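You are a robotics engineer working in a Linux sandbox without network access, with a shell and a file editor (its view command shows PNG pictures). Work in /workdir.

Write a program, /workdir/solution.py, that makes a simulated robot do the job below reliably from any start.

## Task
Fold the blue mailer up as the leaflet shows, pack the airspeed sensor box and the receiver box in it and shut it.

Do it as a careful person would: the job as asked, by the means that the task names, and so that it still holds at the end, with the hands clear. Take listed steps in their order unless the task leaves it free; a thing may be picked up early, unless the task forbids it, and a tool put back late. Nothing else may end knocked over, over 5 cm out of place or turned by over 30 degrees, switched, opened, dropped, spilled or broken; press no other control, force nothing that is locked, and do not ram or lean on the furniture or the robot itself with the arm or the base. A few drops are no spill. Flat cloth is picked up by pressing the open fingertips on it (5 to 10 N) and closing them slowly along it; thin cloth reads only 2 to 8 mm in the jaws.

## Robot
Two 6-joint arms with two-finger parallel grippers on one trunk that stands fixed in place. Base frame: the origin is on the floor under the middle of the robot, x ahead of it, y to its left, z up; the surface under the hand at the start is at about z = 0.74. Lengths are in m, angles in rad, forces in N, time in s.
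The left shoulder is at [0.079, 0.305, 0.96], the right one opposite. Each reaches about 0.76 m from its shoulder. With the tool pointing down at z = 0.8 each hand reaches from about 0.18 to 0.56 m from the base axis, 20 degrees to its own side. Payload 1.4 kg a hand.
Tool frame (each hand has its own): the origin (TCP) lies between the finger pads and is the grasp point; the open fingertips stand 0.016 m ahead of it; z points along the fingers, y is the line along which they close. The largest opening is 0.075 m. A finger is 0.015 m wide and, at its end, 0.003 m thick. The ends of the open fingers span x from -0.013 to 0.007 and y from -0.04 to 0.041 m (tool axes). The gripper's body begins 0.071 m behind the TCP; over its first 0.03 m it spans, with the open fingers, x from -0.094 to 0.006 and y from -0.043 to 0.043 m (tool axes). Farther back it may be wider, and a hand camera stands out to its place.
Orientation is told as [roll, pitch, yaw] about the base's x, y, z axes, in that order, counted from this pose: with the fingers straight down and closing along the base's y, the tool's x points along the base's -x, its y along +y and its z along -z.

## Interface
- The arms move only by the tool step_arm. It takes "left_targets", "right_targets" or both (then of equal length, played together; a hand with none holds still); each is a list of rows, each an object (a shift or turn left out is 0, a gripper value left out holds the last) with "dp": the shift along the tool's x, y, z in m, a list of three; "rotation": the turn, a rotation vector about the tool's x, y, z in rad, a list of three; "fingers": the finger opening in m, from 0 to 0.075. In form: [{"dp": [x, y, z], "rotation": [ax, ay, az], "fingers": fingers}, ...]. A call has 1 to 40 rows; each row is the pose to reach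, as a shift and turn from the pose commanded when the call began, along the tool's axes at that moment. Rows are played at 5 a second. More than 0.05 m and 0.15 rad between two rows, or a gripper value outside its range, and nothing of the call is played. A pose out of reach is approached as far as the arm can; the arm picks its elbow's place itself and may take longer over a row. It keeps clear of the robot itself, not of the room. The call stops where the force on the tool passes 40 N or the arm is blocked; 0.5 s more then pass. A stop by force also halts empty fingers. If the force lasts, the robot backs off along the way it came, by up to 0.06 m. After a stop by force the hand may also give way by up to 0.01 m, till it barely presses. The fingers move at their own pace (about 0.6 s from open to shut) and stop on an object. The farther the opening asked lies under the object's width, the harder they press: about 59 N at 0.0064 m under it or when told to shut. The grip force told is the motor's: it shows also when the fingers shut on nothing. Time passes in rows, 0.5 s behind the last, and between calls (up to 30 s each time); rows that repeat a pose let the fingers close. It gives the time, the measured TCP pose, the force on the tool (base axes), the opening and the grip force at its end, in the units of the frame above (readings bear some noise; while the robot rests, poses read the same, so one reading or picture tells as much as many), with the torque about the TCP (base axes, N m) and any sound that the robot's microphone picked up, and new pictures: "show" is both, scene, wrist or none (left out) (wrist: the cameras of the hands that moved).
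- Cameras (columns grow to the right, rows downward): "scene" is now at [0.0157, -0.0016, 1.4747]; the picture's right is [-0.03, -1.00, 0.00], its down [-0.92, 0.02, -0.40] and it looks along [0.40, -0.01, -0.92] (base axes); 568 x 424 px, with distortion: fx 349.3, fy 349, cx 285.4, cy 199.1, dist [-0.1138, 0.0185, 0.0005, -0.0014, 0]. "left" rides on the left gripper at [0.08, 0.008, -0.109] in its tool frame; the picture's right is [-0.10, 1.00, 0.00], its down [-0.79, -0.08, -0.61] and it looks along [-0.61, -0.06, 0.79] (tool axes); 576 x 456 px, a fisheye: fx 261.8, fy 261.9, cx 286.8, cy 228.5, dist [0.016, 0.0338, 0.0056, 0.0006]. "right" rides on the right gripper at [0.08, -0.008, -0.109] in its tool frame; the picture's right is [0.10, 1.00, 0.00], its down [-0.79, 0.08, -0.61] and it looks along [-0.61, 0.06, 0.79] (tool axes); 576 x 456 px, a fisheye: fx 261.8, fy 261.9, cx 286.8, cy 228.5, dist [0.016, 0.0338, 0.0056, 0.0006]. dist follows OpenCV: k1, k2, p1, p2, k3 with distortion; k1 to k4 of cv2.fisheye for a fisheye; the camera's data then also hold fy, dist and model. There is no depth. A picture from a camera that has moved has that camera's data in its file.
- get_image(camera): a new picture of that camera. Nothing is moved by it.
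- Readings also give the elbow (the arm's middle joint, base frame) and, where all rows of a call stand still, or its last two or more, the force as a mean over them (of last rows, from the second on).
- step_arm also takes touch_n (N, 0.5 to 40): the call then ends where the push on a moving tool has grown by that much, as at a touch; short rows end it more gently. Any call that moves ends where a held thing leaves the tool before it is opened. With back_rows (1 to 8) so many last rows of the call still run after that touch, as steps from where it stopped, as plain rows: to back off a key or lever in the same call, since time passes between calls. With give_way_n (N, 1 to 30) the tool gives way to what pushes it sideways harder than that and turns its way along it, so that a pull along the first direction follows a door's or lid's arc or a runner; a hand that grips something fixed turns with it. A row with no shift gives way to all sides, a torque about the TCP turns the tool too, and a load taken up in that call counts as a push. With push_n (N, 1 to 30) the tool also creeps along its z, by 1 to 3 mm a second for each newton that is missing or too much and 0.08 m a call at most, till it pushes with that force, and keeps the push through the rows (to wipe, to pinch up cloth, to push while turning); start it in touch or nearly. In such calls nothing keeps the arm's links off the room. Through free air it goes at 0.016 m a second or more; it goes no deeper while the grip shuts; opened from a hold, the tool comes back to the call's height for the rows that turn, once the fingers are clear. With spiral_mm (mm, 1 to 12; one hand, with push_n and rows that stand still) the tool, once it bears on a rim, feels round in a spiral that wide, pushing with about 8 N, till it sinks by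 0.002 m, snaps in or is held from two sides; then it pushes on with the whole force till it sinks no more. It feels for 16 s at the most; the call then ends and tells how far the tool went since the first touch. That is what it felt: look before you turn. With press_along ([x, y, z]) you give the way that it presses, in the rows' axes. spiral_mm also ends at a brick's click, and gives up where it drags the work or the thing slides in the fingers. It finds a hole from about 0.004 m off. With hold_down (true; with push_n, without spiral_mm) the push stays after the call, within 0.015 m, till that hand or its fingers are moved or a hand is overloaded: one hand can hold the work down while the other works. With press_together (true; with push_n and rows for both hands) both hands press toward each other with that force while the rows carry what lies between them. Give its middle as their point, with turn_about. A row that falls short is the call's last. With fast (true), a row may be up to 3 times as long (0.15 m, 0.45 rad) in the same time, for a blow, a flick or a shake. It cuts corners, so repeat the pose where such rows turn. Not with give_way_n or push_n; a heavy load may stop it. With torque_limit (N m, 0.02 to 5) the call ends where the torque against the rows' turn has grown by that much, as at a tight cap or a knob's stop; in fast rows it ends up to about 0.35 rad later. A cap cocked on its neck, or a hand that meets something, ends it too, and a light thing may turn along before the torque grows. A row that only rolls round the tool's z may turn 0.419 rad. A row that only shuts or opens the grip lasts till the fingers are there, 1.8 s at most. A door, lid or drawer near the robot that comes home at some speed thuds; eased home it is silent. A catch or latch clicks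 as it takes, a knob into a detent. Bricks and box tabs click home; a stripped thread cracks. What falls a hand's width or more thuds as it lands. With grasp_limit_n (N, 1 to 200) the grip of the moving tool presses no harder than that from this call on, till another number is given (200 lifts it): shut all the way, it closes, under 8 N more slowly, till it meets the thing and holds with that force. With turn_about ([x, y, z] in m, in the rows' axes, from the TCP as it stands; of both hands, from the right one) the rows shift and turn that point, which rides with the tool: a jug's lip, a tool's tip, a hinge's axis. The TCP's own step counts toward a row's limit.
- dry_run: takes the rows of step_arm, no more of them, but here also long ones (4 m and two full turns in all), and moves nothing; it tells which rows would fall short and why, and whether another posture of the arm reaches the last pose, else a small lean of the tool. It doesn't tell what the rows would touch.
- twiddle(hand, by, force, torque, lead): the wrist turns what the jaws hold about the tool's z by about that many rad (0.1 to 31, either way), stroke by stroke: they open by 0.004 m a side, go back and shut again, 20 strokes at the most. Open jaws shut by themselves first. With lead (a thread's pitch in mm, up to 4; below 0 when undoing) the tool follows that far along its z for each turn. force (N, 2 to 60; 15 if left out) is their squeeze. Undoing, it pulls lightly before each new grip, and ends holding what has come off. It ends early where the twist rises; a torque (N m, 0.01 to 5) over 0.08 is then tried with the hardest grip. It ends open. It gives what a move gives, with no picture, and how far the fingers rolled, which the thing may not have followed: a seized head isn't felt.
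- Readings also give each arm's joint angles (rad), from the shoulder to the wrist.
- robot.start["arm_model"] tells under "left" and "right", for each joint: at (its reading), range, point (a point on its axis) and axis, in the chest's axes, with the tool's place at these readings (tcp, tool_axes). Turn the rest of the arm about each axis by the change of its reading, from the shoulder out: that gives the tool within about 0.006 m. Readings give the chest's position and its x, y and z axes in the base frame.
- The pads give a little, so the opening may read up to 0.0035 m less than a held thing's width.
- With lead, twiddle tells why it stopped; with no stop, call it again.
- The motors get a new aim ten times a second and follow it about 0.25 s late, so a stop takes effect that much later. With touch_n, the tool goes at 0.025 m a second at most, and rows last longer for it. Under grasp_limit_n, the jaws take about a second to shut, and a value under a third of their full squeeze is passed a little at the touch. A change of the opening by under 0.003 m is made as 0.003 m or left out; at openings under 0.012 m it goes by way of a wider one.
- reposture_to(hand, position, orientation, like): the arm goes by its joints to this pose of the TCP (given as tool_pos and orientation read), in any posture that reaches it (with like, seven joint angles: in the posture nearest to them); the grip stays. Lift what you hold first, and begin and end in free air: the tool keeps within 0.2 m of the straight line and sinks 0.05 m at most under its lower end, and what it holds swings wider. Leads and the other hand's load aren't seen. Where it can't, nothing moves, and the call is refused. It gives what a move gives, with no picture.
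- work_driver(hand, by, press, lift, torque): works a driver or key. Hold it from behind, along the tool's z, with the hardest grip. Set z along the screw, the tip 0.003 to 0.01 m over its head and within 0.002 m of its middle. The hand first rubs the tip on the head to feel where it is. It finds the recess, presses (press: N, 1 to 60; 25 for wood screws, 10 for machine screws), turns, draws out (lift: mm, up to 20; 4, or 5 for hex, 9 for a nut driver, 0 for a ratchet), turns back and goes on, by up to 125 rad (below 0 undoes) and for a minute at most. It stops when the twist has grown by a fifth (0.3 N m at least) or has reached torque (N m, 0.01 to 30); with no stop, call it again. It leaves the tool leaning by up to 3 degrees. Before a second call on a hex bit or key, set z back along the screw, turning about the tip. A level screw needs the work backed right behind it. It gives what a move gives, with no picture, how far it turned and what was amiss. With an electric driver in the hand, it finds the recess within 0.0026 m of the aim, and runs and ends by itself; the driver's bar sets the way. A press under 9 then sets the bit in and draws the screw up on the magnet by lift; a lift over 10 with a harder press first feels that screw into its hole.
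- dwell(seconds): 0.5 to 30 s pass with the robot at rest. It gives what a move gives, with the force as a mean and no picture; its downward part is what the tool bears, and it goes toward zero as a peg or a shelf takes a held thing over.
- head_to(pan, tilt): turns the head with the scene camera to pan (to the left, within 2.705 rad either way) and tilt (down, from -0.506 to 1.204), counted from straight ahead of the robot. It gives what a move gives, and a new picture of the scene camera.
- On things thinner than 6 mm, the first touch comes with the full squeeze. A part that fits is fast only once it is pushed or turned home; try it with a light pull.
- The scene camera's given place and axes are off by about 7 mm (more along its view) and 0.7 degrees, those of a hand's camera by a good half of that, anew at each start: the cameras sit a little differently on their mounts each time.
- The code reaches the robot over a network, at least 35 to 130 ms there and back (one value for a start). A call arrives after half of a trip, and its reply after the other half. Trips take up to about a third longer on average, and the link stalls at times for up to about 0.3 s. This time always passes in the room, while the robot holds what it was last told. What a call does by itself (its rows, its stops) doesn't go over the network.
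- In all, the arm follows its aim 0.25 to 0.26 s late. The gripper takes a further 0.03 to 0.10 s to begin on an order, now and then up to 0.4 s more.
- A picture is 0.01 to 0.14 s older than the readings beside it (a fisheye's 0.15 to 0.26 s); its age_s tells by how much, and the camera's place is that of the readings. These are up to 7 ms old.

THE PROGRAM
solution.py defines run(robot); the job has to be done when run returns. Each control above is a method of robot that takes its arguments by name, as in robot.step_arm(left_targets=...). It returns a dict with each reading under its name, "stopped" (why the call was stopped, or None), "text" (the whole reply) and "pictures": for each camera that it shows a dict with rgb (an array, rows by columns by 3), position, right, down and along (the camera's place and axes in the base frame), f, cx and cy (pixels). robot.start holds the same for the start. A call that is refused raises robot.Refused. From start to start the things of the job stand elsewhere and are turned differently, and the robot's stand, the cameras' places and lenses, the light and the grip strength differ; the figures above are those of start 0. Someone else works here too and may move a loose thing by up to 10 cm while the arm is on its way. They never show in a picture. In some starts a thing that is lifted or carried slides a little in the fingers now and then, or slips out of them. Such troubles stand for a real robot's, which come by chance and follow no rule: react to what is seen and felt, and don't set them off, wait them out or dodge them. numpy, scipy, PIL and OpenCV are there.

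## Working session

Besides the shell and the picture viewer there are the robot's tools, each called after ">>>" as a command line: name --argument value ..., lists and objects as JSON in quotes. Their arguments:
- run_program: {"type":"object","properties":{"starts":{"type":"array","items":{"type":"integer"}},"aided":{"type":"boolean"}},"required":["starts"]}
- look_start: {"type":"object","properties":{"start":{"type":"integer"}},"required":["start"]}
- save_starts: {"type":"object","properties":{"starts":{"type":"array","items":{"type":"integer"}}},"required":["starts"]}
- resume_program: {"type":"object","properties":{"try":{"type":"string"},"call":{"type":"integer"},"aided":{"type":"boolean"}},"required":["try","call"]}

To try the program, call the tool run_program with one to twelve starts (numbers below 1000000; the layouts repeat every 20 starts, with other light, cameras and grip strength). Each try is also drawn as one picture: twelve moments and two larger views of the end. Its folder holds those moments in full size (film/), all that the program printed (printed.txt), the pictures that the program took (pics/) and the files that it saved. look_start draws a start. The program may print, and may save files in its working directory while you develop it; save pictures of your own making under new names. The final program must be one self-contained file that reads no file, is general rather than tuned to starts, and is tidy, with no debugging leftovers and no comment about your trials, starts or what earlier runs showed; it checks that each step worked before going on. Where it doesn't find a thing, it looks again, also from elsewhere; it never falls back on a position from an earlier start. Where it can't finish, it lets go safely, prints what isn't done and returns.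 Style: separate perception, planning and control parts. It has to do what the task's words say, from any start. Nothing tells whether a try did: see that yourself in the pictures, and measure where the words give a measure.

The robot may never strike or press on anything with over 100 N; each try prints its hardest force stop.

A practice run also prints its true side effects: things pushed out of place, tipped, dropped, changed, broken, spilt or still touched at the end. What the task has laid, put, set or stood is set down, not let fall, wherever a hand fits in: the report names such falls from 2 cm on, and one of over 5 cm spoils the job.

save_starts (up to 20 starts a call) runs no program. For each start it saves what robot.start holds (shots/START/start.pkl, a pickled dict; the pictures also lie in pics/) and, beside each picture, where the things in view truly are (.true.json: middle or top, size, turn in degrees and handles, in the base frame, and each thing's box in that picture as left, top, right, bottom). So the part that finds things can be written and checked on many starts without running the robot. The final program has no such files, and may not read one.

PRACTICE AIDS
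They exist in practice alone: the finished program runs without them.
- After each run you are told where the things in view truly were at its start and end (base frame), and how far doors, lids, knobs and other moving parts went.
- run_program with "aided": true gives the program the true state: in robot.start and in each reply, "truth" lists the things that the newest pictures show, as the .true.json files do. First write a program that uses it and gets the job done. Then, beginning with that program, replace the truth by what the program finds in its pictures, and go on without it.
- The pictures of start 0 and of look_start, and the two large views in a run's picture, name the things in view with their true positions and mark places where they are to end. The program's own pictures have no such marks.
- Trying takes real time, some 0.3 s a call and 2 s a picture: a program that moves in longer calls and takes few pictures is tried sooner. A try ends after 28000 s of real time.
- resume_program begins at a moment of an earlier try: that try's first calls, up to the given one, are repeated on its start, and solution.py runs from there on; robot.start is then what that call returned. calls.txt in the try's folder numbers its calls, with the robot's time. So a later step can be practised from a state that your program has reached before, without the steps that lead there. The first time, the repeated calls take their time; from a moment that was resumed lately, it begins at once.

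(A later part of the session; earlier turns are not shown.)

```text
truly, at the end (base frame, m): blue mailer right wall top middle [0.43, -0.074, 0.805], turned to 80.2 degrees (shut 90.0, open 0.0); blue mailer left wall top middle [0.419, 0.106, 0.805], turned to 80.0 degrees (shut 90.0, open 0.0); blue mailer left outer wall middle [0.419, 0.109, 0.773], turned to 89.6 degrees (shut 90.0, open 0.0); blue mailer right outer wall middle [0.43, -0.077, 0.773], turned to 89.6 degrees (shut 90.0, open 0.0); blue mailer left inner wall middle [0.42, 0.102, 0.775], turned to 99.2 degrees (shut 90.0, open 0.0); blue mailer right inner wall middle [0.43, -0.07, 0.775], turned to 99.1 degrees (shut 90.0, open 0.0); blue mailer lid middle [0.425, 0.016, 0.802], turned to 91.2 degrees (shut 90.0, open 0.0); blue mailer front wall middle [0.368, 0.012, 0.773], turned to 89.2 degrees (shut 90.0, open 0.0); battery pack middle [0.357, -0.365, 0.75], turned -86.0 degrees; trailing edge strip middle [0.367, 0.412, 0.76], turned 0.0 degrees; autopilot middle [0.462, -0.365, 0.748], turned -180.0 degrees; satellite antenna middle [0.552, -0.365, 0.773], turned -90.0 degrees; leading edge strip middle [0.367, 0.475, 0.765], turned 0.0 degrees; antenna holder middle [0.552, -0.365, 0.75], turned -90.0 degrees; strip holder middle [0.367, 0.48, 0.75], turned -90.0 degrees; spruce stringer middle [0.367, 0.522, 0.758], turned 0.0 degrees
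truly, parts that move: blue mailer right inner wall turns from 90 (shut) to 0 (open) degrees: 0 at the start, 0 to 109.7 on the way, 99.1 at the end; blue mailer left back ear turns from 90 (shut) to 0 (open) degrees: 0 at the start, -13.9 to 154.8 on the way, 89.5 at the end; blue mailer left lid wing turns from 90 (shut) to 0 (open) degrees: 0 at the start, -7.3 to 161.7 on the way, 96.6 at the end; blue mailer right wall top turns from 90 (shut) to 0 (open) degrees: 0 at the start, -0.2 to 99.1 on the way, 80.2 at the end; blue mailer right front ear turns from 90 (shut) to 0 (open) degrees: -0 at the start, -13.1 to 164.9 on the way, 89.5 at the end; blue mailer back wall turns from 90 (shut) to 0 (open) degrees: -0 at the start, -0 to 91.2 on the way, 91.2 at the end; blue mailer right outer wall turns from 90 (shut) to 0 (open) degrees: -0 at the start, -8.6 to 90.5 on the way, 89.6 at the end; blue mailer left outer wall turns from 90 (shut) to 0 (open) degrees: -0 at the start, -0 to 91.2 on the way, 89.6 at the end
survey @0 (281 35 31) 
set_aside yellow @36 (280 36 31) 
drag_mailer @49 (273 5 15) 
drag_mailer @55 (271 12 7) 
pry_wing @61 (271 12 7) lW=9
fold_back_wall @74 (413 20 3) lW=0 B=84 L=1 F=33
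fold_front_wall @122 (414 20 4) B=82 F=85
fold_ears right @150 (414 20 4) B=74 F=77 rBE=95 rFE=99
fold_ears left @176 (414 20 4) B=75 F=76 lBE=93 lFE=98
straighten_walls left @202 (414 20 4) B=84 F=85
fold_side left @220 (411 20 3) B=88 F=88 lO=90
fold_side right @259 (411 20 5) rO=90
fold_wing left @298 (412 19 5) lW=97 L=-2
fold_wing right @323 (412 20 5) L=-2 rW=100
pack white @349 (412 18 5) 
pack yellow @373 (412 18 5) 
  look 411  TRUE T=39 EST T=47
fold_tuck @397 (415 16 4) L=1 T=39
shut lid: the finger has slipped off the tuck flap
shut_lid @411 (416 16 4) lW=97 L=1 rW=99 T=39
shut_lid @432 (423 16 4) L=91 T=88
DONE 448 t952

start 75: the program ran to its end; ended at 966 s after 440 calls; force stops 0; side effects: none; picture: runs/118_start75/film.png
truly, at the start (base frame, m): blue mailer middle [0.323, -0.008, 0.741], turned -109.0 degrees; airspeed sensor box middle [0.54, 0.203, 0.749], turned -103.0 degrees; blue mailer inside top [0.327, -0.01, 0.743], turned -109.0 degrees; receiver box middle [0.474, -0.257, 0.749], turned -78.0 degrees; leading edge strip middle [0.367, 0.475, 0.765], turned 0.0 degrees; spruce stringer middle [0.367, 0.522, 0.758], turned 0.0 degrees; carbon tube middle [0.367, 0.562, 0.759], turned 0.0 degrees; clamp bar middle [0.337, -0.515, 0.746], turned -90.0 degrees; strip holder middle [0.367, 0.48, 0.75], turned -90.0 degrees; trailing edge strip middle [0.367, 0.412, 0.76], turned 0.0 degrees; peg strip middle [0.337, -0.665, 0.749], turned -90.0 degrees; battery pack middle [0.357, -0.365, 0.75], turned -86.0 degrees; autopilot middle [0.462, -0.365, 0.748], turned -180.0 degrees; tail servo middle [0.437, -0.77, 0.762], turned 0.0 degrees; satellite antenna middle [0.552, -0.365, 0.773], turned -90.0 degrees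; antenna holder middle [0.552, -0.365, 0.75], turned -90.0 degrees
truly, at the end (base frame, m): blue mailer right wall top middle [0.431, -0.069, 0.805], turned to 80.5 degrees (shut 90.0, open 0.0); blue mailer left wall top middle [0.426, 0.111, 0.805], turned to 79.6 degrees (shut 90.0, open 0.0); blue mailer right outer wall middle [0.431, -0.072, 0.773], turned to 89.6 degrees (shut 90.0, open 0.0); blue mailer right inner wall middle [0.43, -0.065, 0.775], turned to 98.8 degrees (shut 90.0, open 0.0); blue mailer left outer wall middle [0.425, 0.115, 0.773], turned to 89.7 degrees (shut 90.0, open 0.0); blue mailer left inner wall middle [0.426, 0.107, 0.775], turned to 99.7 degrees (shut 90.0, open 0.0); blue mailer lid middle [0.428, 0.021, 0.802], turned to 91.2 degrees (shut 90.0, open 0.0); blue mailer front wall middle [0.371, 0.019, 0.773], turned to 89.2 degrees (shut 90.0, open 0.0); battery pack middle [0.357, -0.365, 0.75], turned -86.0 degrees; trailing edge strip middle [0.367, 0.412, 0.76], turned 0.0 degrees; autopilot middle [0.462, -0.365, 0.748], turned -180.0 degrees; satellite antenna middle [0.552, -0.365, 0.773], turned -90.0 degrees; leading edge strip middle [0.367, 0.475, 0.765], turned 0.0 degrees; antenna holder middle [0.552, -0.365, 0.75], turned -90.0 degrees; strip holder middle [0.367, 0.48, 0.75], turned -90.0 degrees; clamp bar middle [0.337, -0.515, 0.746], turned -90.0 degrees
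truly, parts that move: blue mailer right back ear turns from 90 (shut) to 0 (open) degrees: 0 at the start, -13.6 to 157 on the way, 89.5 at the end; blue mailer left wall top turns from 90 (shut) to 0 (open) degrees: 0 at the start, -0.5 to 91.5 on the way, 79.6 at the end; blue mailer left inner wall turns from 90 (shut) to 0 (open) degrees: 0 at the start, 0 to 110.1 on the way, 99.7 at the end; blue mailer right wall top turns from 90 (shut) to 0 (open) degrees: 0 at the start, -0.2 to 99.1 on the way, 80.5 at the end; blue mailer left front ear turns from 90 (shut) to 0 (open) degrees: -0 at the start, -14.4 to 162.4 on the way, 89.5 at the end; blue mailer right outer wall turns from 90 (shut) to 0 (open) degrees: -0 at the start, -8.2 to 90.5 on the way, 89.6 at the end; blue mailer right inner wall turns from 90 (shut) to 0 (open) degrees: 0 at the start, 0 to 106.5 on the way, 98.8 at the end; blue mailer left outer wall turns from 90 (shut) to 0 (open) degrees: -0 at the start, -0 to 90.9 on the way, 89.7 at the end
survey @0 (324 -8 -19) 
drag_mailer @36 (282 18 -5) 
drag_mailer @42 (266 24 2) 
set_aside white @48 (265 25 2) 
set_aside yellow @61 (265 25 2) 
pry_wing @74 (266 25 2) lW=11
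fold_back_wall @87 (420 20 3) lW=1 B=83 L=1 F=33
fold_front_wall @135 (420 20 3) B=82 F=85
fold_ears right @163 (420 21 3) B=74 F=77 rBE=94 rFE=99
fold_ears left @189 (420 21 3) B=75 F=76 lBE=93 lFE=98
straighten_walls left @215 (421 21 4) B=84 F=85
  look 273  TRUE rFE=80 EST rFE=98
fold_side left @233 (417 25 2) B=87 F=89 lO=90
fold_side right @273 (416 24 3) rO=90
fold_wing left @311 (416 24 3) lW=98 L=-2
fold_wing right @336 (416 24 3) L=-2 rW=100
pack white @362 (416 23 3) 
pack yellow @386 (416 23 3) 
fold_tuck @410 (421 22 2) L=1 T=39
shut_lid @424 (428 22 2) L=91 T=85
DONE 440 t966

start 76: the program ran to its end; ended at 963 s after 463 calls; force stops 0; side effects: none; picture: runs/118_start76/film.png
truly, at the start (base frame, m): blue mailer middle [0.33, 0.063, 0.741], turned -112.0 degrees; airspeed sensor box middle [0.54, 0.311, 0.749], turned 151.0 degrees; blue mailer inside top [0.334, 0.061, 0.743], turned -112.0 degrees; receiver box middle [0.476, -0.178, 0.749], turned 22.0 degrees; clamp bar middle [0.387, -0.465, 0.746], turned -90.0 degrees; leading edge strip middle [0.417, 0.525, 0.765], turned 0.0 degrees; spruce stringer middle [0.417, 0.572, 0.758], turned 0.0 degrees; carbon tube middle [0.417, 0.612, 0.759], turned 0.0 degrees; strip holder middle [0.417, 0.53, 0.75], turned -90.0 degrees; peg strip middle [0.387, -0.615, 0.749], turned -90.0 degrees; trailing edge strip middle [0.417, 0.462, 0.76], turned 0.0 degrees; battery pack middle [0.407, -0.315, 0.75], turned -86.0 degrees; autopilot middle [0.512, -0.315, 0.748], turned -180.0 degrees; tail servo middle [0.487, -0.72, 0.762], turned 0.0 degrees; satellite antenna middle [0.602, -0.315, 0.773], turned -90.0 degrees; antenna holder middle [0.602, -0.315, 0.75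], turned -90.0 degrees
truly, at the end (base frame, m): blue mailer right wall top middle [0.428, -0.034, 0.805], turned to 80.4 degrees (shut 90.0, open 0.0); blue mailer left wall top middle [0.429, 0.147, 0.805], turned to 79.9 degrees (shut 90.0, open 0.0); blue mailer right outer wall middle [0.428, -0.037, 0.773], turned to 89.6 degrees (shut 90.0, open 0.0); blue mailer left outer wall middle [0.429, 0.15, 0.773], turned to 89.6 degrees (shut 90.0, open 0.0); blue mailer right inner wall middle [0.428, -0.03, 0.775], turned to 98.9 degrees (shut 90.0, open 0.0); blue mailer left inner wall middle [0.429, 0.143, 0.775], turned to 99.4 degrees (shut 90.0, open 0.0); blue mailer lid middle [0.429, 0.056, 0.802], turned to 91.2 degrees (shut 90.0, open 0.0); blue mailer front wall middle [0.372, 0.057, 0.773], turned to 89.2 degrees (shut 90.0, open 0.0); battery pack middle [0.407, -0.315, 0.75], turned -86.0 degrees; trailing edge strip middle [0.417, 0.462, 0.76], turned 0.0 degrees; autopilot middle [0.512, -0.315, 0.748], turned -180.0 degrees; leading edge strip middle [0.417, 0.525, 0.765], turned 0.0 degrees; strip holder middle [0.417, 0.53, 0.75], turned -90.0 degrees; satellite antenna middle [0.602, -0.315, 0.773], turned -90.0 degrees; antenna holder middle [0.602, -0.315, 0.75], turned -90.0 degrees; clamp bar middle [0.387, -0.465, 0.746], turned -90.0 degrees
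truly, parts that move: blue mailer left front ear turns from 90 (shut) to 0 (open) degrees: -0 at the start, -16.3 to 164.7 on the way, 89.5 at the end; blue mailer left outer wall turns from 90 (shut) to 0 (open) degrees: -0 at the start, -0 to 91 on the way, 89.6 at the end; blue mailer left wall top turns from 90 (shut) to 0 (open) degrees: 0 at the start, 0 to 88.9 on the way, 79.9 at the end; blue mailer right inner wall turns from 90 (shut) to 0 (open) degrees: 0 at the start, 0 to 107.6 on the way, 98.9 at the end; blue mailer left inner wall turns from 90 (shut) to 0 (open) degrees: 0 at the start, 0 to 109.9 on the way, 99.4 at the end; blue mailer right wall top turns from 90 (shut) to 0 (open) degrees: 0 at the start, -0.2 to 98.3 on the way, 80.4 at the end; blue mailer right back ear turns from 90 (shut) to 0 (open) degrees: 0 at the start, -10.8 to 157.5 on the way, 89.5 at the end; blue mailer front wall turns from 90 (shut) to 0 (open) degrees: 0 at the start, 0 to 142.3 on the way, 89.2 at the end
survey @0 (329 64 -22) 
drag_mailer @36 (277 78 -6) 
drag_mailer @42 (268 74 3) 
set_aside yellow @48 (268 74 3) 
pry_wing @61 (269 74 3) lW=12
fold_back_wall @74 (418 62 1) lW=6 B=82 L=1 F=33
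fold_front_wall @124 (418 63 2) B=82 F=85
fold_ears right @152 (418 63 2) B=74 F=78 rBE=94 rFE=100
fold_ears left @178 (418 62 2) B=74 F=77 lBE=94 lFE=99
straighten_walls left @204 (419 62 2) B=84 F=85
  look 268  TRUE rFE=84 EST rFE=99
fold_side left @222 (413 64 0) B=87 F=88 lO=90
fold_side right @268 (411 63 1) rO=90
fold_wing left @306 (412 63 1) lW=98 L=-2
fold_wing right @331 (412 63 1) L=-2 rW=99
pack (airspeed sensor box): the airspeed sensor box has moved
pack white @357 (412 63 1) lW=98 L=-2 rW=99 T=-1
pack white @385 (412 62 1) 
pack yellow @409 (412 62 1) 
fold_tuck @433 (419 58 -0) L=5 T=38
shut_lid @447 (428 58 -0) L=91 T=88
DONE 463 t963

start 77: the program ran to its end; ended at 918 s after 434 calls; force stops 0; side effects: none; picture: runs/118_start77/film.png
truly, at the start (base frame, m): blue mailer middle [0.272, -0.145, 0.741], turned -92.0 degrees; airspeed sensor box middle [0.479, 0.151, 0.749], turned 46.0 degrees; blue mailer inside top [0.276, -0.145, 0.743], turned -92.0 degrees; receiver box middle [0.523, -0.323, 0.749], turned 115.0 degrees; spruce stringer middle [0.367, 0.372, 0.758], turned 0.0 degrees; carbon tube middle [0.367, 0.412, 0.759], turned 0.0 degrees; leading edge strip middle [0.367, 0.325, 0.765], turned 0.0 degrees; strip holder middle [0.367, 0.33, 0.75], turned -90.0 degrees; blue mailer right back ear middle [0.355, -0.263, 0.741], turned to 0.0 degrees (shut 90.0, open 0.0); blue mailer right inner wall middle [0.267, -0.339, 0.741], turned to 0.0 degrees (shut 90.0, open 0.0); blue mailer right wall top middle [0.268, -0.305, 0.741], turned to 0.0 degrees (shut 90.0, open 0.0); trailing edge strip middle [0.367, 0.262, 0.76], turned 0.0 degrees; blue mailer right outer wall middle [0.269, -0.27,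 0.741], turned to -0.0 degrees (shut 90.0, open 0.0); blue mailer right lid wing middle [0.444, -0.255, 0.741], turned to 0.0 degrees (shut 90.0, open 0.0); battery pack middle [0.357, -0.515, 0.75], turned -86.0 degrees; blue mailer back wall middle [0.36, -0.148, 0.741], turned to -0.0 degrees (shut 90.0, open 0.0)
truly, at the end (base frame, m): blue mailer right wall top middle [0.422, -0.181, 0.805], turned to 80.4 degrees (shut 90.0, open 0.0); blue mailer left wall top middle [0.427, -0.001, 0.805], turned to 80.1 degrees (shut 90.0, open 0.0); blue mailer right outer wall middle [0.422, -0.185, 0.773], turned to 89.6 degrees (shut 90.0, open 0.0); blue mailer left outer wall middle [0.427, 0.002, 0.773], turned to 89.6 degrees (shut 90.0, open 0.0); blue mailer right inner wall middle [0.422, -0.178, 0.775], turned to 98.9 degrees (shut 90.0, open 0.0); blue mailer left inner wall middle [0.427, -0.005, 0.775], turned to 99.1 degrees (shut 90.0, open 0.0); blue mailer front wall middle [0.368, -0.09, 0.773], turned to 89.2 degrees (shut 90.0, open 0.0); blue mailer lid middle [0.425, -0.091, 0.802], turned to 91.2 degrees (shut 90.0, open 0.0); trailing edge strip middle [0.367, 0.262, 0.76], turned 0.0 degrees; leading edge strip middle [0.367, 0.325, 0.765], turned 0.0 degrees; strip holder middle [0.367, 0.33, 0.75], turned -90.0 degrees; battery pack middle [0.357, -0.515, 0.75], turned -86.0 degrees; autopilot middle [0.462, -0.515, 0.748], turned -180.0 degrees; spruce stringer middle [0.367, 0.372, 0.758], turned 0.0 degrees; satellite antenna middle [0.552, -0.515, 0.773], turned -90.0 degrees; carbon tube middle [0.367, 0.412, 0.759], turned 0.0 degrees
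truly, parts that move: blue mailer right back ear turns from 90 (shut) to 0 (open) degrees: 0 at the start, -16.3 to 157.4 on the way, 89.5 at the end; blue mailer right inner wall turns from 90 (shut) to 0 (open) degrees: 0 at the start, 0 to 106.9 on the way, 98.9 at the end; blue mailer right wall top turns from 90 (shut) to 0 (open) degrees: 0 at the start, -0.2 to 98.9 on the way, 80.4 at the end; blue mailer right outer wall turns from 90 (shut) to 0 (open) degrees: -0 at the start, -6.4 to 90.5 on the way, 89.6 at the end; blue mailer right lid wing turns from 90 (shut) to 0 (open) degrees: 0 at the start, 0 to 162.3 on the way, 97.2 at the end; blue mailer back wall turns from 90 (shut) to 0 (open) degrees: -0 at the start, -0 to 91.2 on the way, 91.2 at the end; blue mailer left inner wall turns from 90 (shut) to 0 (open) degrees: 0 at the start, 0 to 112.8 on the way, 99.1 at the end; blue mailer lid turns from 90 (shut) to 0 (open) degrees: -0 at the start, -7.1 to 91.2 on the way, 91.2 at the end
survey @0 (272 -143 -2) 
drag_mailer @36 (270 -96 6) 
set_aside white @42 (269 -96 6) 
set_aside yellow @55 (269 -96 6) 
pry_wing @68 (269 -97 6) lW=10
fold_back_wall @81 (411 -96 -2) lW=2 B=84 L=1 F=34
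fold_front_wall @129 (412 -96 -2) B=83 F=84
fold_ears right @157 (412 -96 -2) B=75 F=77 rBE=94 rFE=98
fold_ears left @183 (413 -97 -2) B=74 F=77 lBE=93 lFE=97
straighten_walls left @209 (413 -96 -1) B=85 F=84
fold_side left @227 (413 -96 -2) B=87 F=88 lO=90
fold_side right @267 (412 -97 -1) rO=90
fold_wing left @305 (412 -97 -1) lW=100 L=-2
fold_wing right @330 (412 -97 -1) L=-2 rW=97
  look 366  PLACE-ERR[ 5.7 -7.1  0.6]
  look 369  PLACE-ERR[  7.9 -14.8   0.9]
  look 373  PLACE-ERR[ 5.7 -7.7  0.5] TRUE lW=100 EST lW=92
pack white @356 (413 -96 -1) 
pack yellow @380 (413 -95 -2) 
fold_tuck @404 (414 -92 -1) L=2 T=45
shut_lid @418 (425 -91 -2) L=91 T=85
DONE 434 t918

start 78: the program ran to its end; ended at 935 s after 427 calls; force stops 0; side effects: none; picture: runs/118_start78/film.png
truly, at the start (base frame, m): blue mailer middle [0.402, -0.087, 0.741], turned -63.0 degrees; airspeed sensor box middle [0.616, 0.204, 0.749], turned -25.0 degrees; blue mailer inside top [0.405, -0.085, 0.743], turned -63.0 degrees; receiver box middle [0.595, -0.215, 0.749], turned 33.0 degrees; carbon tube middle [0.467, 0.462, 0.759], turned 0.0 degrees; spruce stringer middle [0.467, 0.422, 0.758], turned 0.0 degrees; leading edge strip middle [0.467, 0.375, 0.765], turned 0.0 degrees; strip holder middle [0.467, 0.38, 0.75], turned -90.0 degrees; trailing edge strip middle [0.467, 0.312, 0.76], turned 0.0 degrees; battery pack middle [0.457, -0.465, 0.75], turned -86.0 degrees; clamp bar middle [0.437, -0.615, 0.746], turned -90.0 degrees; blue mailer right front ear middle [0.376, -0.228, 0.741], turned to -0.0 degrees (shut 90.0, open 0.0); autopilot middle [0.562, -0.465, 0.748], turned -180.0 degrees; peg strip middle [0.437, -0.765, 0.749], turned -90.0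 degrees; blue mailer right inner wall middle [0.489, -0.26, 0.741], turned to 0.0 degrees (shut 90.0, open 0.0); blue mailer right wall top middle [0.473, -0.23, 0.741], turned to 0.0 degrees (shut 90.0, open 0.0)
truly, at the end (base frame, m): blue mailer left wall top middle [0.413, 0.042, 0.805], turned to 80.2 degrees (shut 90.0, open 0.0); blue mailer right wall top middle [0.425, -0.137, 0.805], turned to 80.8 degrees (shut 90.0, open 0.0); blue mailer left outer wall middle [0.412, 0.046, 0.773], turned to 89.6 degrees (shut 90.0, open 0.0); blue mailer left inner wall middle [0.413, 0.039, 0.775], turned to 99.1 degrees (shut 90.0, open 0.0); blue mailer right outer wall middle [0.425, -0.141, 0.773], turned to 89.6 degrees (shut 90.0, open 0.0); blue mailer right inner wall middle [0.425, -0.134, 0.775], turned to 98.4 degrees (shut 90.0, open 0.0); blue mailer lid middle [0.419, -0.047, 0.802], turned to 91.2 degrees (shut 90.0, open 0.0); blue mailer front wall middle [0.362, -0.051, 0.773], turned to 89.2 degrees (shut 90.0, open 0.0); trailing edge strip middle [0.467, 0.312, 0.76], turned 0.0 degrees; battery pack middle [0.457, -0.465, 0.75], turned -86.0 degrees; leading edge strip middle [0.467, 0.375, 0.765], turned 0.0 degrees; strip holder middle [0.467, 0.38, 0.75], turned -90.0 degrees; spruce stringer middle [0.467, 0.422, 0.758], turned 0.0 degrees; carbon tube middle [0.467, 0.462, 0.759], turned 0.0 degrees; satellite antenna middle [0.652, -0.465, 0.773], turned -90.0 degrees; antenna holder middle [0.652, -0.465, 0.75], turned -90.0 degrees
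truly, parts that move: blue mailer right front ear turns from 90 (shut) to 0 (open) degrees: -0 at the start, -11.2 to 159.7 on the way, 89.5 at the end; blue mailer right inner wall turns from 90 (shut) to 0 (open) degrees: 0 at the start, 0 to 106.8 on the way, 98.4 at the end; blue mailer right wall top turns from 90 (shut) to 0 (open) degrees: 0 at the start, -0.1 to 99 on the way, 80.8 at the end; blue mailer front wall turns from 90 (shut) to 0 (open) degrees: 0 at the start, 0 to 140.3 on the way, 89.2 at the end; blue mailer left inner wall turns from 90 (shut) to 0 (open) degrees: 0 at the start, 0 to 112.8 on the way, 99.1 at the end; blue mailer left wall top turns from 90 (shut) to 0 (open) degrees: 0 at the start, 0 to 91.5 on the way, 80.2 at the end; blue mailer right outer wall turns from 90 (shut) to 0 (open) degrees: -0 at the start, -5.7 to 90.5 on the way, 89.6 at the end; blue mailer left outer wall turns from 90 (shut) to 0 (open) degrees: -0 at the start, -0 to 91 on the way, 89.6 at the end
survey @0 (400 -87 26) 
drag_mailer @36 (290 -67 15) 
drag_mailer @42 (289 -51 7) 
set_aside yellow @48 (289 -51 7) 
pry_wing @61 (289 -51 7) lW=10
  look 90  PLACE-ERR[-0.   7.3  0.8]
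fold_back_wall @74 (408 -51 1) lW=2 B=85 L=1 F=33
fold_front_wall @122 (410 -52 1) B=84 F=84
fold_ears right @150 (409 -51 1) B=73 F=76 rBE=94 rFE=96
fold_ears left @176 (410 -52 1) B=74 F=77 lBE=93 lFE=97
straighten_walls left @202 (410 -51 2) B=84 F=84
fold_side left @220 (408 -49 1) B=88 F=88 lO=90
fold_side right @260 (406 -50 2) rO=90
fold_wing left @298 (407 -51 2) lW=98 L=-2
fold_wing right @323 (407 -50 2) L=-2 rW=98
pack white @349 (407 -50 2) 
pack yellow @373 (407 -50 2) 
fold_tuck @397 (408 -49 3) L=2 T=42
shut_lid @411 (419 -48 4) L=91 T=88
DONE 427 t934

start 79: the program ran to its end; ended at 932 s after 428 calls; force stops 0; side effects: none; picture: runs/118_start79/film.png
truly, at the start (base frame, m): blue mailer middle [0.287, 0.049, 0.741], turned -99.0 degrees; airspeed sensor box middle [0.512, 0.283, 0.749], turned 126.0 degrees; blue mailer inside top [0.291, 0.048, 0.743], turned -99.0 degrees; receiver box middle [0.457, -0.19, 0.749], turned 178.0 degrees; carbon tube middle [0.367, 0.562, 0.759], turned 0.0 degrees; spruce stringer middle [0.367, 0.522, 0.758], turned 0.0 degrees; blue mailer right outer wall middle [0.267, -0.075, 0.741], turned to -0.0 degrees (shut 90.0, open 0.0); leading edge strip middle [0.367, 0.475, 0.765], turned 0.0 degrees; blue mailer right wall top middle [0.262, -0.109, 0.741], turned to 0.0 degrees (shut 90.0, open 0.0); blue mailer right front ear middle [0.183, -0.051, 0.741], turned to -0.0 degrees (shut 90.0, open 0.0); blue mailer right back ear middle [0.354, -0.078, 0.741], turned to 0.0 degrees (shut 90.0, open 0.0); strip holder middle [0.367, 0.48, 0.75], turned -90.0 degrees; blue mailer right inner wall middle [0.256, -0.143, 0.741], turned to 0.0 degrees (shut 90.0, open 0.0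); blue mailer front wall middle [0.2, 0.062, 0.741], turned to 0.0 degrees (shut 90.0, open 0.0); trailing edge strip middle [0.367, 0.412, 0.76], turned 0.0 degrees; blue mailer back wall middle [0.374, 0.035, 0.741], turned to -0.0 degrees (shut 90.0, open 0.0)
truly, at the end (base frame, m): blue mailer left wall top middle [0.421, 0.107, 0.805], turned to 79.4 degrees (shut 90.0, open 0.0); blue mailer right wall top middle [0.434, -0.072, 0.805], turned to 80.3 degrees (shut 90.0, open 0.0); blue mailer left outer wall middle [0.421, 0.111, 0.773], turned to 89.7 degrees (shut 90.0, open 0.0); blue mailer right outer wall middle [0.434, -0.076, 0.773], turned to 89.6 degrees (shut 90.0, open 0.0); blue mailer left inner wall middle [0.422, 0.104, 0.775], turned to 99.9 degrees (shut 90.0, open 0.0); blue mailer right inner wall middle [0.434, -0.069, 0.775], turned to 98.9 degrees (shut 90.0, open 0.0); blue mailer lid middle [0.428, 0.018, 0.802], turned to 91.2 degrees (shut 90.0, open 0.0); blue mailer front wall middle [0.371, 0.014, 0.773], turned to 89.2 degrees (shut 90.0, open 0.0); battery pack middle [0.357, -0.365, 0.75], turned -86.0 degrees; trailing edge strip middle [0.367, 0.412, 0.76], turned 0.0 degrees; autopilot middle [0.462, -0.365, 0.748], turned -180.0 degrees; satellite antenna middle [0.552, -0.365, 0.773], turned -90.0 degrees; leading edge strip middle [0.367, 0.475, 0.765], turned 0.0 degrees; antenna holder middle [0.552, -0.365, 0.75], turned -90.0 degrees; strip holder middle [0.367, 0.48, 0.75], turned -90.0 degrees; clamp bar middle [0.337, -0.515, 0.746], turned -90.0 degrees
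truly, parts that move: blue mailer right outer wall turns from 90 (shut) to 0 (open) degrees: -0 at the start, -7.1 to 90.5 on the way, 89.6 at the end; blue mailer right wall top turns from 90 (shut) to 0 (open) degrees: 0 at the start, -0.1 to 99.2 on the way, 80.3 at the end; blue mailer right front ear turns from 90 (shut) to 0 (open) degrees: -0 at the start, -14 to 165 on the way, 89.5 at the end; blue mailer right back ear turns from 90 (shut) to 0 (open) degrees: 0 at the start, -13.1 to 156.8 on the way, 89.5 at the end; blue mailer right inner wall turns from 90 (shut) to 0 (open) degrees: 0 at the start, 0 to 109.6 on the way, 98.9 at the end; blue mailer front wall turns from 90 (shut) to 0 (open) degrees: 0 at the start, 0 to 141.6 on the way, 89.2 at the end; blue mailer back wall turns from 90 (shut) to 0 (open) degrees: -0 at the start, -0 to 91.2 on the way, 91.2 at the end; blue mailer left outer wall turns from 90 (shut) to 0 (open) degrees: -0 at the start, -0 to 91.2 on the way, 89.7 at the end
survey @0 (286 49 -9) 
drag_mailer @36 (273 29 -2) 
drag_mailer @42 (270 22 4) 
set_aside yellow @48 (270 23 4) 
pry_wing @61 (270 22 4) lW=10
fold_back_wall @74 (417 20 4) lW=1 B=83 L=1 F=33
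fold_front_wall @122 (418 19 4) B=82 F=84
fold_ears right @150 (418 20 4) B=75 F=78 rBE=94 rFE=99
fold_ears left @176 (418 20 4) B=75 F=78 lBE=94 lFE=98
straighten_walls left @202 (418 20 5) B=84 F=85
  look 260  TRUE rFE=80 EST rFE=97
fold_side left @220 (416 23 4) B=88 F=88 lO=90
fold_side right @260 (415 21 5) rO=90
fold_wing left @299 (416 21 5) lW=98 L=-2
fold_wing right @324 (416 21 5) L=-2 rW=98
pack white @350 (416 21 5) 
pack yellow @374 (416 20 5) 
fold_tuck @398 (418 19 4) L=1 T=40
  look 428  TRUE T=88 EST T=98
shut_lid @412 (426 18 4) L=91 T=88
DONE 428 t931

start 80: the program ran to its end; ended at 946 s after 444 calls; force stops 0; side effects: none; picture: runs/118_start80/film.png
truly, at the start (base frame, m): blue mailer middle [0.315, -0.169, 0.741], turned -75.0 degrees; airspeed sensor box middle [0.493, 0.107, 0.749], turned -1.0 degrees; blue mailer inside top [0.319, -0.168, 0.743], turned -75.0 degrees; receiver box middle [0.515, -0.366, 0.749], turned -86.0 degrees; spruce stringer middle [0.367, 0.372, 0.758], turned 0.0 degrees; carbon tube middle [0.367, 0.412, 0.759], turned 0.0 degrees; leading edge strip middle [0.367, 0.325, 0.765], turned 0.0 degrees; strip holder middle [0.367, 0.33, 0.75], turned -90.0 degrees; trailing edge strip middle [0.367, 0.262, 0.76], turned 0.0 degrees; battery pack middle [0.357, -0.515, 0.75], turned -86.0 degrees; clamp bar middle [0.337, -0.665, 0.746], turned -90.0 degrees; blue mailer right front ear middle [0.262, -0.303, 0.741], turned to -0.0 degrees (shut 90.0, open 0.0); blue mailer right inner wall middle [0.367, -0.356, 0.741], turned to 0.0 degrees (shut 90.0, open 0.0); blue mailer right wall top middle [0.358, -0.323, 0.741], turned to 0.0 degrees (shut 90.0, open 0.0); autopilot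 middle [0.462, -0.515, 0.748], turned -180.0 degrees; blue mailer right outer wall middle [0.348, -0.29, 0.741], turned to -0.0 degrees (shut 90.0, open 0.0)
truly, at the end (base frame, m): blue mailer left wall top middle [0.422, -0.012, 0.805], turned to 79.7 degrees (shut 90.0, open 0.0); blue mailer right wall top middle [0.436, -0.192, 0.805], turned to 80.7 degrees (shut 90.0, open 0.0); blue mailer left outer wall middle [0.421, -0.009, 0.773], turned to 89.7 degrees (shut 90.0, open 0.0); blue mailer right outer wall middle [0.436, -0.195, 0.773], turned to 89.6 degrees (shut 90.0, open 0.0); blue mailer left inner wall middle [0.422, -0.016, 0.775], turned to 99.6 degrees (shut 90.0, open 0.0); blue mailer right inner wall middle [0.436, -0.188, 0.775], turned to 98.6 degrees (shut 90.0, open 0.0); blue mailer front wall middle [0.372, -0.107, 0.773], turned to 89.2 degrees (shut 90.0, open 0.0); blue mailer lid middle [0.429, -0.102, 0.802], turned to 91.2 degrees (shut 90.0, open 0.0); trailing edge strip middle [0.367, 0.262, 0.76], turned 0.0 degrees; battery pack middle [0.357, -0.515, 0.75], turned -86.0 degrees; autopilot middle [0.462, -0.515, 0.748], turned -180.0 degrees; leading edge strip middle [0.367, 0.325, 0.765], turned 0.0 degrees; strip holder middle [0.367, 0.33, 0.75], turned -90.0 degrees; antenna holder middle [0.552, -0.515, 0.75], turned -90.0 degrees; spruce stringer middle [0.367, 0.372, 0.758], turned 0.0 degrees; carbon tube middle [0.367, 0.412, 0.759], turned 0.0 degrees
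truly, parts that move: blue mailer right front ear turns from 90 (shut) to 0 (open) degrees: -0 at the start, -13.5 to 163.5 on the way, 89.5 at the end; blue mailer right inner wall turns from 90 (shut) to 0 (open) degrees: 0 at the start, 0 to 106.5 on the way, 98.6 at the end; blue mailer right wall top turns from 90 (shut) to 0 (open) degrees: 0 at the start, -0.2 to 98.9 on the way, 80.7 at the end; blue mailer right outer wall turns from 90 (shut) to 0 (open) degrees: -0 at the start, -5.6 to 90.5 on the way, 89.6 at the end; blue mailer back wall turns from 90 (shut) to 0 (open) degrees: -0 at the start, -0 to 91.2 on the way, 91.2 at the end; blue mailer front wall turns from 90 (shut) to 0 (open) degrees: 0 at the start, 0 to 141.4 on the way, 89.2 at the end; blue mailer right back ear turns from 90 (shut) to 0 (open) degrees: 0 at the start, -14.3 to 157.8 on the way, 89.5 at the end; blue mailer left outer wall turns from 90 (shut) to 0 (open) degrees: -0 at the start, -0 to 91.1 on the way, 89.7 at the end
survey @0 (314 -168 15) 
drag_mailer @36 (273 -113 12) 
drag_mailer @42 (269 -95 5) 
set_aside white @48 (269 -94 5) 
set_aside yellow @61 (269 -94 5) 
pry_wing @74 (269 -95 5) lW=11
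fold_back_wall @87 (412 -96 -0) lW=2 B=84 L=1 F=33
fold_front_wall @135 (414 -96 0) B=82 F=85
fold_ears right @163 (414 -96 0) B=75 F=77 rBE=95 rFE=98
fold_ears left @189 (414 -97 0) B=75 F=75 lBE=94 lFE=98
straighten_walls left @215 (413 -97 1) B=84 F=85
fold_side left @233 (412 -103 1) B=87 F=87 lO=90
fold_side right @273 (412 -105 2) rO=90
fold_wing left @312 (412 -105 2) lW=100 L=-2
fold_wing right @337 (412 -105 2) L=-2 rW=97
  look 376  PLACE-ERR[7.7 3.6 0.4]
pack white @363 (412 -104 2) 
pack yellow @387 (412 -105 2) 
fold_tuck @411 (416 -105 4) L=4 T=38
  !! 433 ['stopped in row 11 (right hand): the held thing left the tool; the commanded pose is now the measured one']
shut_lid @425 (430 -103 5) L=86 T=108
DONE 444 t946

start 81: the program ran to its end; ended at 937 s after 434 calls; force stops 0; side effects: none; picture: runs/118_start81/film.png
truly, at the start (base frame, m): blue mailer middle [0.238, -0.03, 0.741], turned -90.0 degrees; airspeed sensor box middle [0.468, 0.168, 0.749], turned -36.0 degrees; blue mailer inside top [0.242, -0.03, 0.743], turned -90.0 degrees; receiver box middle [0.489, -0.219, 0.749], turned 60.0 degrees; carbon tube middle [0.317, 0.462, 0.759], turned 0.0 degrees; spruce stringer middle [0.317, 0.422, 0.758], turned 0.0 degrees; leading edge strip middle [0.317, 0.375, 0.765], turned 0.0 degrees; strip holder middle [0.317, 0.38, 0.75], turned -90.0 degrees; trailing edge strip middle [0.317, 0.312, 0.76], turned 0.0 degrees; battery pack middle [0.307, -0.465, 0.75], turned -86.0 degrees; clamp bar middle [0.287, -0.615, 0.746], turned -90.0 degrees; autopilot middle [0.412, -0.465, 0.748], turned -180.0 degrees; satellite antenna middle [0.502, -0.465, 0.773], turned -90.0 degrees; blue mailer left inner wall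 middle [0.238, 0.164, 0.741], turned to 0.0 degrees (shut 90.0, open 0.0); antenna holder middle [0.502, -0.465, 0.75], turned -90.0 degrees; blue mailer right inner wall middle [0.237, -0.224, 0.741], turned to 0.0 degrees (shut 90.0, open 0.0)
truly, at the end (base frame, m): blue mailer left wall top middle [0.416, 0.06, 0.805], turned to 80.2 degrees (shut 90.0, open 0.0); blue mailer right wall top middle [0.43, -0.119, 0.805], turned to 81.9 degrees (shut 90.0, open 0.0); blue mailer left outer wall middle [0.415, 0.064, 0.773], turned to 89.6 degrees (shut 90.0, open 0.0); blue mailer right outer wall middle [0.43, -0.123, 0.773], turned to 89.6 degrees (shut 90.0, open 0.0); blue mailer left inner wall middle [0.416, 0.057, 0.775], turned to 99.1 degrees (shut 90.0, open 0.0); blue mailer right inner wall middle [0.43, -0.116, 0.774], turned to 97.4 degrees (shut 90.0, open 0.0); blue mailer lid middle [0.423, -0.029, 0.802], turned to 91.2 degrees (shut 90.0, open 0.0); blue mailer front wall middle [0.366, -0.034, 0.773], turned to 89.2 degrees (shut 90.0, open 0.0); trailing edge strip middle [0.317, 0.312, 0.76], turned 0.0 degrees; leading edge strip middle [0.317, 0.375, 0.765], turned 0.0 degrees; strip holder middle [0.317, 0.38, 0.75], turned -90.0 degrees; battery pack middle [0.307, -0.465, 0.75], turned -86.0 degrees; autopilot middle [0.412, -0.465, 0.748], turned -180.0 degrees; satellite antenna middle [0.502, -0.465, 0.773], turned -90.0 degrees; spruce stringer middle [0.317, 0.422, 0.758], turned 0.0 degrees; antenna holder middle [0.502, -0.465, 0.75], turned -90.0 degrees
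truly, parts that move: blue mailer left inner wall turns from 90 (shut) to 0 (open) degrees: 0 at the start, 0 to 112.9 on the way, 99.1 at the end; blue mailer right inner wall turns from 90 (shut) to 0 (open) degrees: 0 at the start, 0 to 99.3 on the way, 97.4 at the end; blue mailer right back ear turns from 90 (shut) to 0 (open) degrees: 0 at the start, -14.6 to 158.9 on the way, 89.5 at the end; blue mailer right wall top turns from 90 (shut) to 0 (open) degrees: 0 at the start, -0.1 to 99.1 on the way, 81.9 at the end; blue mailer right outer wall turns from 90 (shut) to 0 (open) degrees: -0 at the start, -6.6 to 90.5 on the way, 89.6 at the end; blue mailer right lid wing turns from 90 (shut) to 0 (open) degrees: 0 at the start, 0 to 165.5 on the way, 99.2 at the end; blue mailer left back ear turns from 90 (shut) to 0 (open) degrees: 0 at the start, -14.6 to 156.6 on the way, 89.5 at the end; blue mailer left wall top turns from 90 (shut) to 0 (open) degrees: 0 at the start, 0 to 92.5 on the way, 80.2 at the end
survey @0 (238 -31 -0) 
drag_mailer @36 (273 -28 4) 
set_aside white @42 (272 -27 4) 
set_aside yellow @55 (272 -27 4) 
pry_wing @68 (272 -28 4) lW=10
fold_back_wall @81 (408 -33 3) lW=0 B=84 L=1 F=33
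fold_front_wall @129 (409 -33 3) B=84 F=83
fold_ears right @157 (409 -33 3) B=75 F=78 rBE=95 rFE=99
fold_ears left @183 (409 -34 3) B=75 F=78 lBE=94 lFE=99
straighten_walls left @209 (409 -33 3) B=84 F=85
fold_side left @227 (408 -33 2) B=87 F=88 lO=90
fold_side right @267 (408 -35 4) rO=90
fold_wing left @305 (409 -35 3) lW=98 L=-2
fold_wing right @330 (409 -35 3) L=-2 rW=99
pack white @356 (409 -35 3) 
pack yellow @380 (409 -35 4) 
fold_tuck @404 (412 -32 4) L=1 T=39
shut_lid @418 (422 -29 5) L=91 T=85
DONE 434 t937

start 82: the program ran to its end; ended at 943 s after 427 calls; force stops 0; side effects: none; picture: runs/118_start82/film.png
truly, at the start (base frame, m): blue mailer middle [0.245, 0.1, 0.741], turned -67.0 degrees; airspeed sensor box middle [0.509, 0.387, 0.749], turned 153.0 degrees; blue mailer inside top [0.249, 0.102, 0.743], turned -67.0 degrees; receiver box middle [0.483, -0.153, 0.749], turned 66.0 degrees; blue mailer right outer wall middle [0.294, -0.015, 0.741], turned to -0.0 degrees (shut 90.0, open 0.0); blue mailer right wall top middle [0.308, -0.047, 0.741], turned to 0.0 degrees (shut 90.0, open 0.0); blue mailer right front ear middle [0.211, -0.04, 0.741], turned to -0.0 degrees (shut 90.0, open 0.0); blue mailer right inner wall middle [0.321, -0.079, 0.741], turned to 0.0 degrees (shut 90.0, open 0.0); blue mailer right back ear middle [0.37, 0.028, 0.741], turned to 0.0 degrees (shut 90.0, open 0.0); blue mailer front wall middle [0.165, 0.066, 0.741], turned to 0.0 degrees (shut 90.0, open 0.0); blue mailer back wall middle [0.327, 0.135, 0.741], turned to -0.0 degrees (shut 90.0, open 0.0); leading edge strip middle [0.317, 0.525, 0.765], turned 0.0 degrees; blue mailer right lid wing middle [0.448, 0.071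, 0.741], turned to 0.0 degrees (shut 90.0, open 0.0); spruce stringer middle [0.317, 0.572, 0.758], turned 0.0 degrees; trailing edge strip middle [0.317, 0.462, 0.76], turned 0.0 degrees; strip holder middle [0.317, 0.53, 0.75], turned -90.0 degrees
truly, at the end (base frame, m): blue mailer right wall top middle [0.433, -0.025, 0.805], turned to 80.2 degrees (shut 90.0, open 0.0); blue mailer left wall top middle [0.428, 0.155, 0.805], turned to 79.8 degrees (shut 90.0, open 0.0); blue mailer right outer wall middle [0.433, -0.029, 0.773], turned to 89.6 degrees (shut 90.0, open 0.0); blue mailer left outer wall middle [0.427, 0.158, 0.773], turned to 89.6 degrees (shut 90.0, open 0.0); blue mailer right inner wall middle [0.433, -0.022, 0.775], turned to 99.0 degrees (shut 90.0, open 0.0); blue mailer left inner wall middle [0.428, 0.151, 0.775], turned to 99.5 degrees (shut 90.0, open 0.0); blue mailer lid middle [0.43, 0.065, 0.802], turned to 91.2 degrees (shut 90.0, open 0.0); blue mailer front wall middle [0.373, 0.063, 0.773], turned to 89.2 degrees (shut 90.0, open 0.0); battery pack middle [0.307, -0.315, 0.75], turned -86.0 degrees; trailing edge strip middle [0.317, 0.462, 0.76], turned 0.0 degrees; autopilot middle [0.412, -0.315, 0.748], turned -180.0 degrees; satellite antenna middle [0.502, -0.315, 0.773], turned -90.0 degrees; antenna holder middle [0.502, -0.315, 0.75], turned -90.0 degrees; leading edge strip middle [0.317, 0.525, 0.765], turned 0.0 degrees; strip holder middle [0.317, 0.53, 0.75], turned -90.0 degrees; mailer leaflet middle [0.673, 0.055, 0.873], turned -89.0 degrees
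truly, parts that move: blue mailer right outer wall turns from 90 (shut) to 0 (open) degrees: -0 at the start, -6.2 to 90.5 on the way, 89.6 at the end; blue mailer right wall top turns from 90 (shut) to 0 (open) degrees: 0 at the start, -0.1 to 99 on the way, 80.2 at the end; blue mailer right front ear turns from 90 (shut) to 0 (open) degrees: -0 at the start, -12.9 to 164 on the way, 89.5 at the end; blue mailer right inner wall turns from 90 (shut) to 0 (open) degrees: 0 at the start, 0 to 107 on the way, 99 at the end; blue mailer right back ear turns from 90 (shut) to 0 (open) degrees: 0 at the start, -12.8 to 154.8 on the way, 89.5 at the end; blue mailer front wall turns from 90 (shut) to 0 (open) degrees: 0 at the start, 0 to 141.1 on the way, 89.2 at the end; blue mailer back wall turns from 90 (shut) to 0 (open) degrees: -0 at the start, -0 to 91.2 on the way, 91.2 at the end; blue mailer right lid wing turns from 90 (shut) to 0 (open) degrees: 0 at the start, 0 to 165.7 on the way, 99.3 at the end
survey @0 (246 101 23) 
drag_mailer @36 (268 64 9) 
drag_mailer @42 (269 70 3) 
set_aside yellow @48 (268 70 4) 
pry_wing @61 (269 70 4) lW=10
fold_back_wall @74 (418 71 4) lW=6 B=83 L=1 F=33
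fold_front_wall @122 (419 71 4) B=80 F=85
fold_ears right @150 (419 72 4) B=74 F=76 rBE=93 rFE=98
fold_ears left @176 (419 71 4) B=75 F=76 lBE=93 lFE=98
straighten_walls left @202 (419 71 4) B=84 F=83
fold_side left @220 (416 72 3) B=87 F=88 lO=90
fold_side right @260 (415 71 4) rO=90
fold_wing left @298 (415 71 4) lW=96 L=-2
fold_wing right @323 (415 71 4) L=-2 rW=100
pack white @349 (416 70 4) 
pack yellow @373 (416 70 4) 
fold_tuck @397 (418 68 2) L=1 T=39
shut_lid @411 (429 67 2) L=91 T=88
DONE 427 t942

start 83: the program ran to its end; ended at 979 s after 440 calls; force stops 0; side effects: none; picture: runs/118_start83/film.png
truly, at the start (base frame, m): blue mailer middle [0.306, 0.028, 0.741], turned -102.0 degrees; airspeed sensor box middle [0.511, 0.203, 0.749], turned -154.0 degrees; blue mailer inside top [0.31, 0.027, 0.743], turned -102.0 degrees; receiver box middle [0.5, -0.211, 0.749], turned -60.0 degrees; spruce stringer middle [0.367, 0.522, 0.758], turned 0.0 degrees; carbon tube middle [0.367, 0.562, 0.759], turned 0.0 degrees; leading edge strip middle [0.367, 0.475, 0.765], turned 0.0 degrees; strip holder middle [0.367, 0.48, 0.75], turned -90.0 degrees; trailing edge strip middle [0.367, 0.412, 0.76], turned 0.0 degrees; clamp bar middle [0.337, -0.515, 0.746], turned -90.0 degrees; battery pack middle [0.357, -0.365, 0.75], turned -86.0 degrees; autopilot middle [0.462, -0.365, 0.748], turned -180.0 degrees; peg strip middle [0.337, -0.665, 0.749], turned -90.0 degrees; satellite antenna middle [0.552, -0.365, 0.773], turned -90.0 degrees; blue mailer right inner wall middle [0.265, -0.162, 0.741], turned to 0.0 degrees (shut 90.0, open 0.0); antenna holder middle [0.552, -0.365, 0.75], turned -90.0 degrees
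truly, at the end (base frame, m): blue mailer right wall top middle [0.431, -0.07, 0.805], turned to 80.5 degrees (shut 90.0, open 0.0); blue mailer left wall top middle [0.426, 0.111, 0.805], turned to 79.4 degrees (shut 90.0, open 0.0); blue mailer right outer wall middle [0.431, -0.073, 0.773], turned to 89.6 degrees (shut 90.0, open 0.0); blue mailer right inner wall middle [0.431, -0.066, 0.775], turned to 98.8 degrees (shut 90.0, open 0.0); blue mailer left outer wall middle [0.426, 0.114, 0.773], turned to 89.7 degrees (shut 90.0, open 0.0); blue mailer left inner wall middle [0.426, 0.107, 0.775], turned to 99.9 degrees (shut 90.0, open 0.0); blue mailer lid middle [0.429, 0.02, 0.802], turned to 91.3 degrees (shut 90.0, open 0.0); blue mailer front wall middle [0.372, 0.019, 0.773], turned to 89.3 degrees (shut 90.0, open 0.0); battery pack middle [0.357, -0.365, 0.75], turned -86.0 degrees; trailing edge strip middle [0.367, 0.412, 0.76], turned 0.0 degrees; autopilot middle [0.462, -0.365, 0.748], turned -180.0 degrees; satellite antenna middle [0.552, -0.365, 0.773], turned -90.0 degrees; leading edge strip middle [0.367, 0.475, 0.765], turned 0.0 degrees; antenna holder middle [0.552, -0.365, 0.75], turned -90.0 degrees; strip holder middle [0.367, 0.48, 0.75], turned -90.0 degrees; clamp bar middle [0.337, -0.515, 0.746], turned -90.0 degrees
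truly, parts that move: blue mailer right inner wall turns from 90 (shut) to 0 (open) degrees: 0 at the start, 0 to 107.3 on the way, 98.8 at the end; blue mailer left wall top turns from 90 (shut) to 0 (open) degrees: 0 at the start, 0 to 91.2 on the way, 79.4 at the end; blue mailer left outer wall turns from 90 (shut) to 0 (open) degrees: -0 at the start, -0 to 91 on the way, 89.7 at the end; blue mailer left inner wall turns from 90 (shut) to 0 (open) degrees: 0 at the start, 0 to 110.3 on the way, 99.9 at the end; blue mailer right wall top turns from 90 (shut) to 0 (open) degrees: 0 at the start, -0.1 to 98.9 on the way, 80.5 at the end; blue mailer right back ear turns from 90 (shut) to 0 (open) degrees: 0 at the start, -13.8 to 157.3 on the way, 89.5 at the end; blue mailer left front ear turns from 90 (shut) to 0 (open) degrees: -0 at the start, -14.1 to 164.4 on the way, 89.5 at the end; blue mailer right outer wall turns from 90 (shut) to 0 (open) degrees: -0 at the start, -9.7 to 90.5 on the way, 89.6 at the end
survey @0 (305 28 -12) 
drag_mailer @36 (265 31 -1) 
drag_mailer @42 (269 15 6) 
set_aside white @48 (269 14 6) 
set_aside yellow @61 (269 15 6) 
pry_wing @74 (269 14 6) lW=10
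fold_back_wall @87 (412 18 3) lW=0 B=84 L=1 F=33
fold_front_wall @135 (413 18 3) B=82 F=85
fold_ears right @163 (413 18 3) B=76 F=78 rBE=94 rFE=99
fold_ears left @189 (413 18 3) B=77 F=74 lBE=92 lFE=99
straighten_walls left @215 (414 18 3) B=84 F=85
  look 273  TRUE rFE=80 EST rFE=97
fold_side left @233 (411 23 2) B=87 F=88 lO=90
fold_side right @273 (409 22 3) rO=90
fold_wing left @311 (409 21 3) lW=97 L=-2
fold_wing right @336 (409 22 3) L=-2 rW=99
pack white @362 (409 22 3) 
pack yellow @386 (410 22 3) 
fold_tuck @410 (418 20 2) L=5 T=38
shut_lid @424 (427 21 2) L=91 T=88
DONE 440 t979
```

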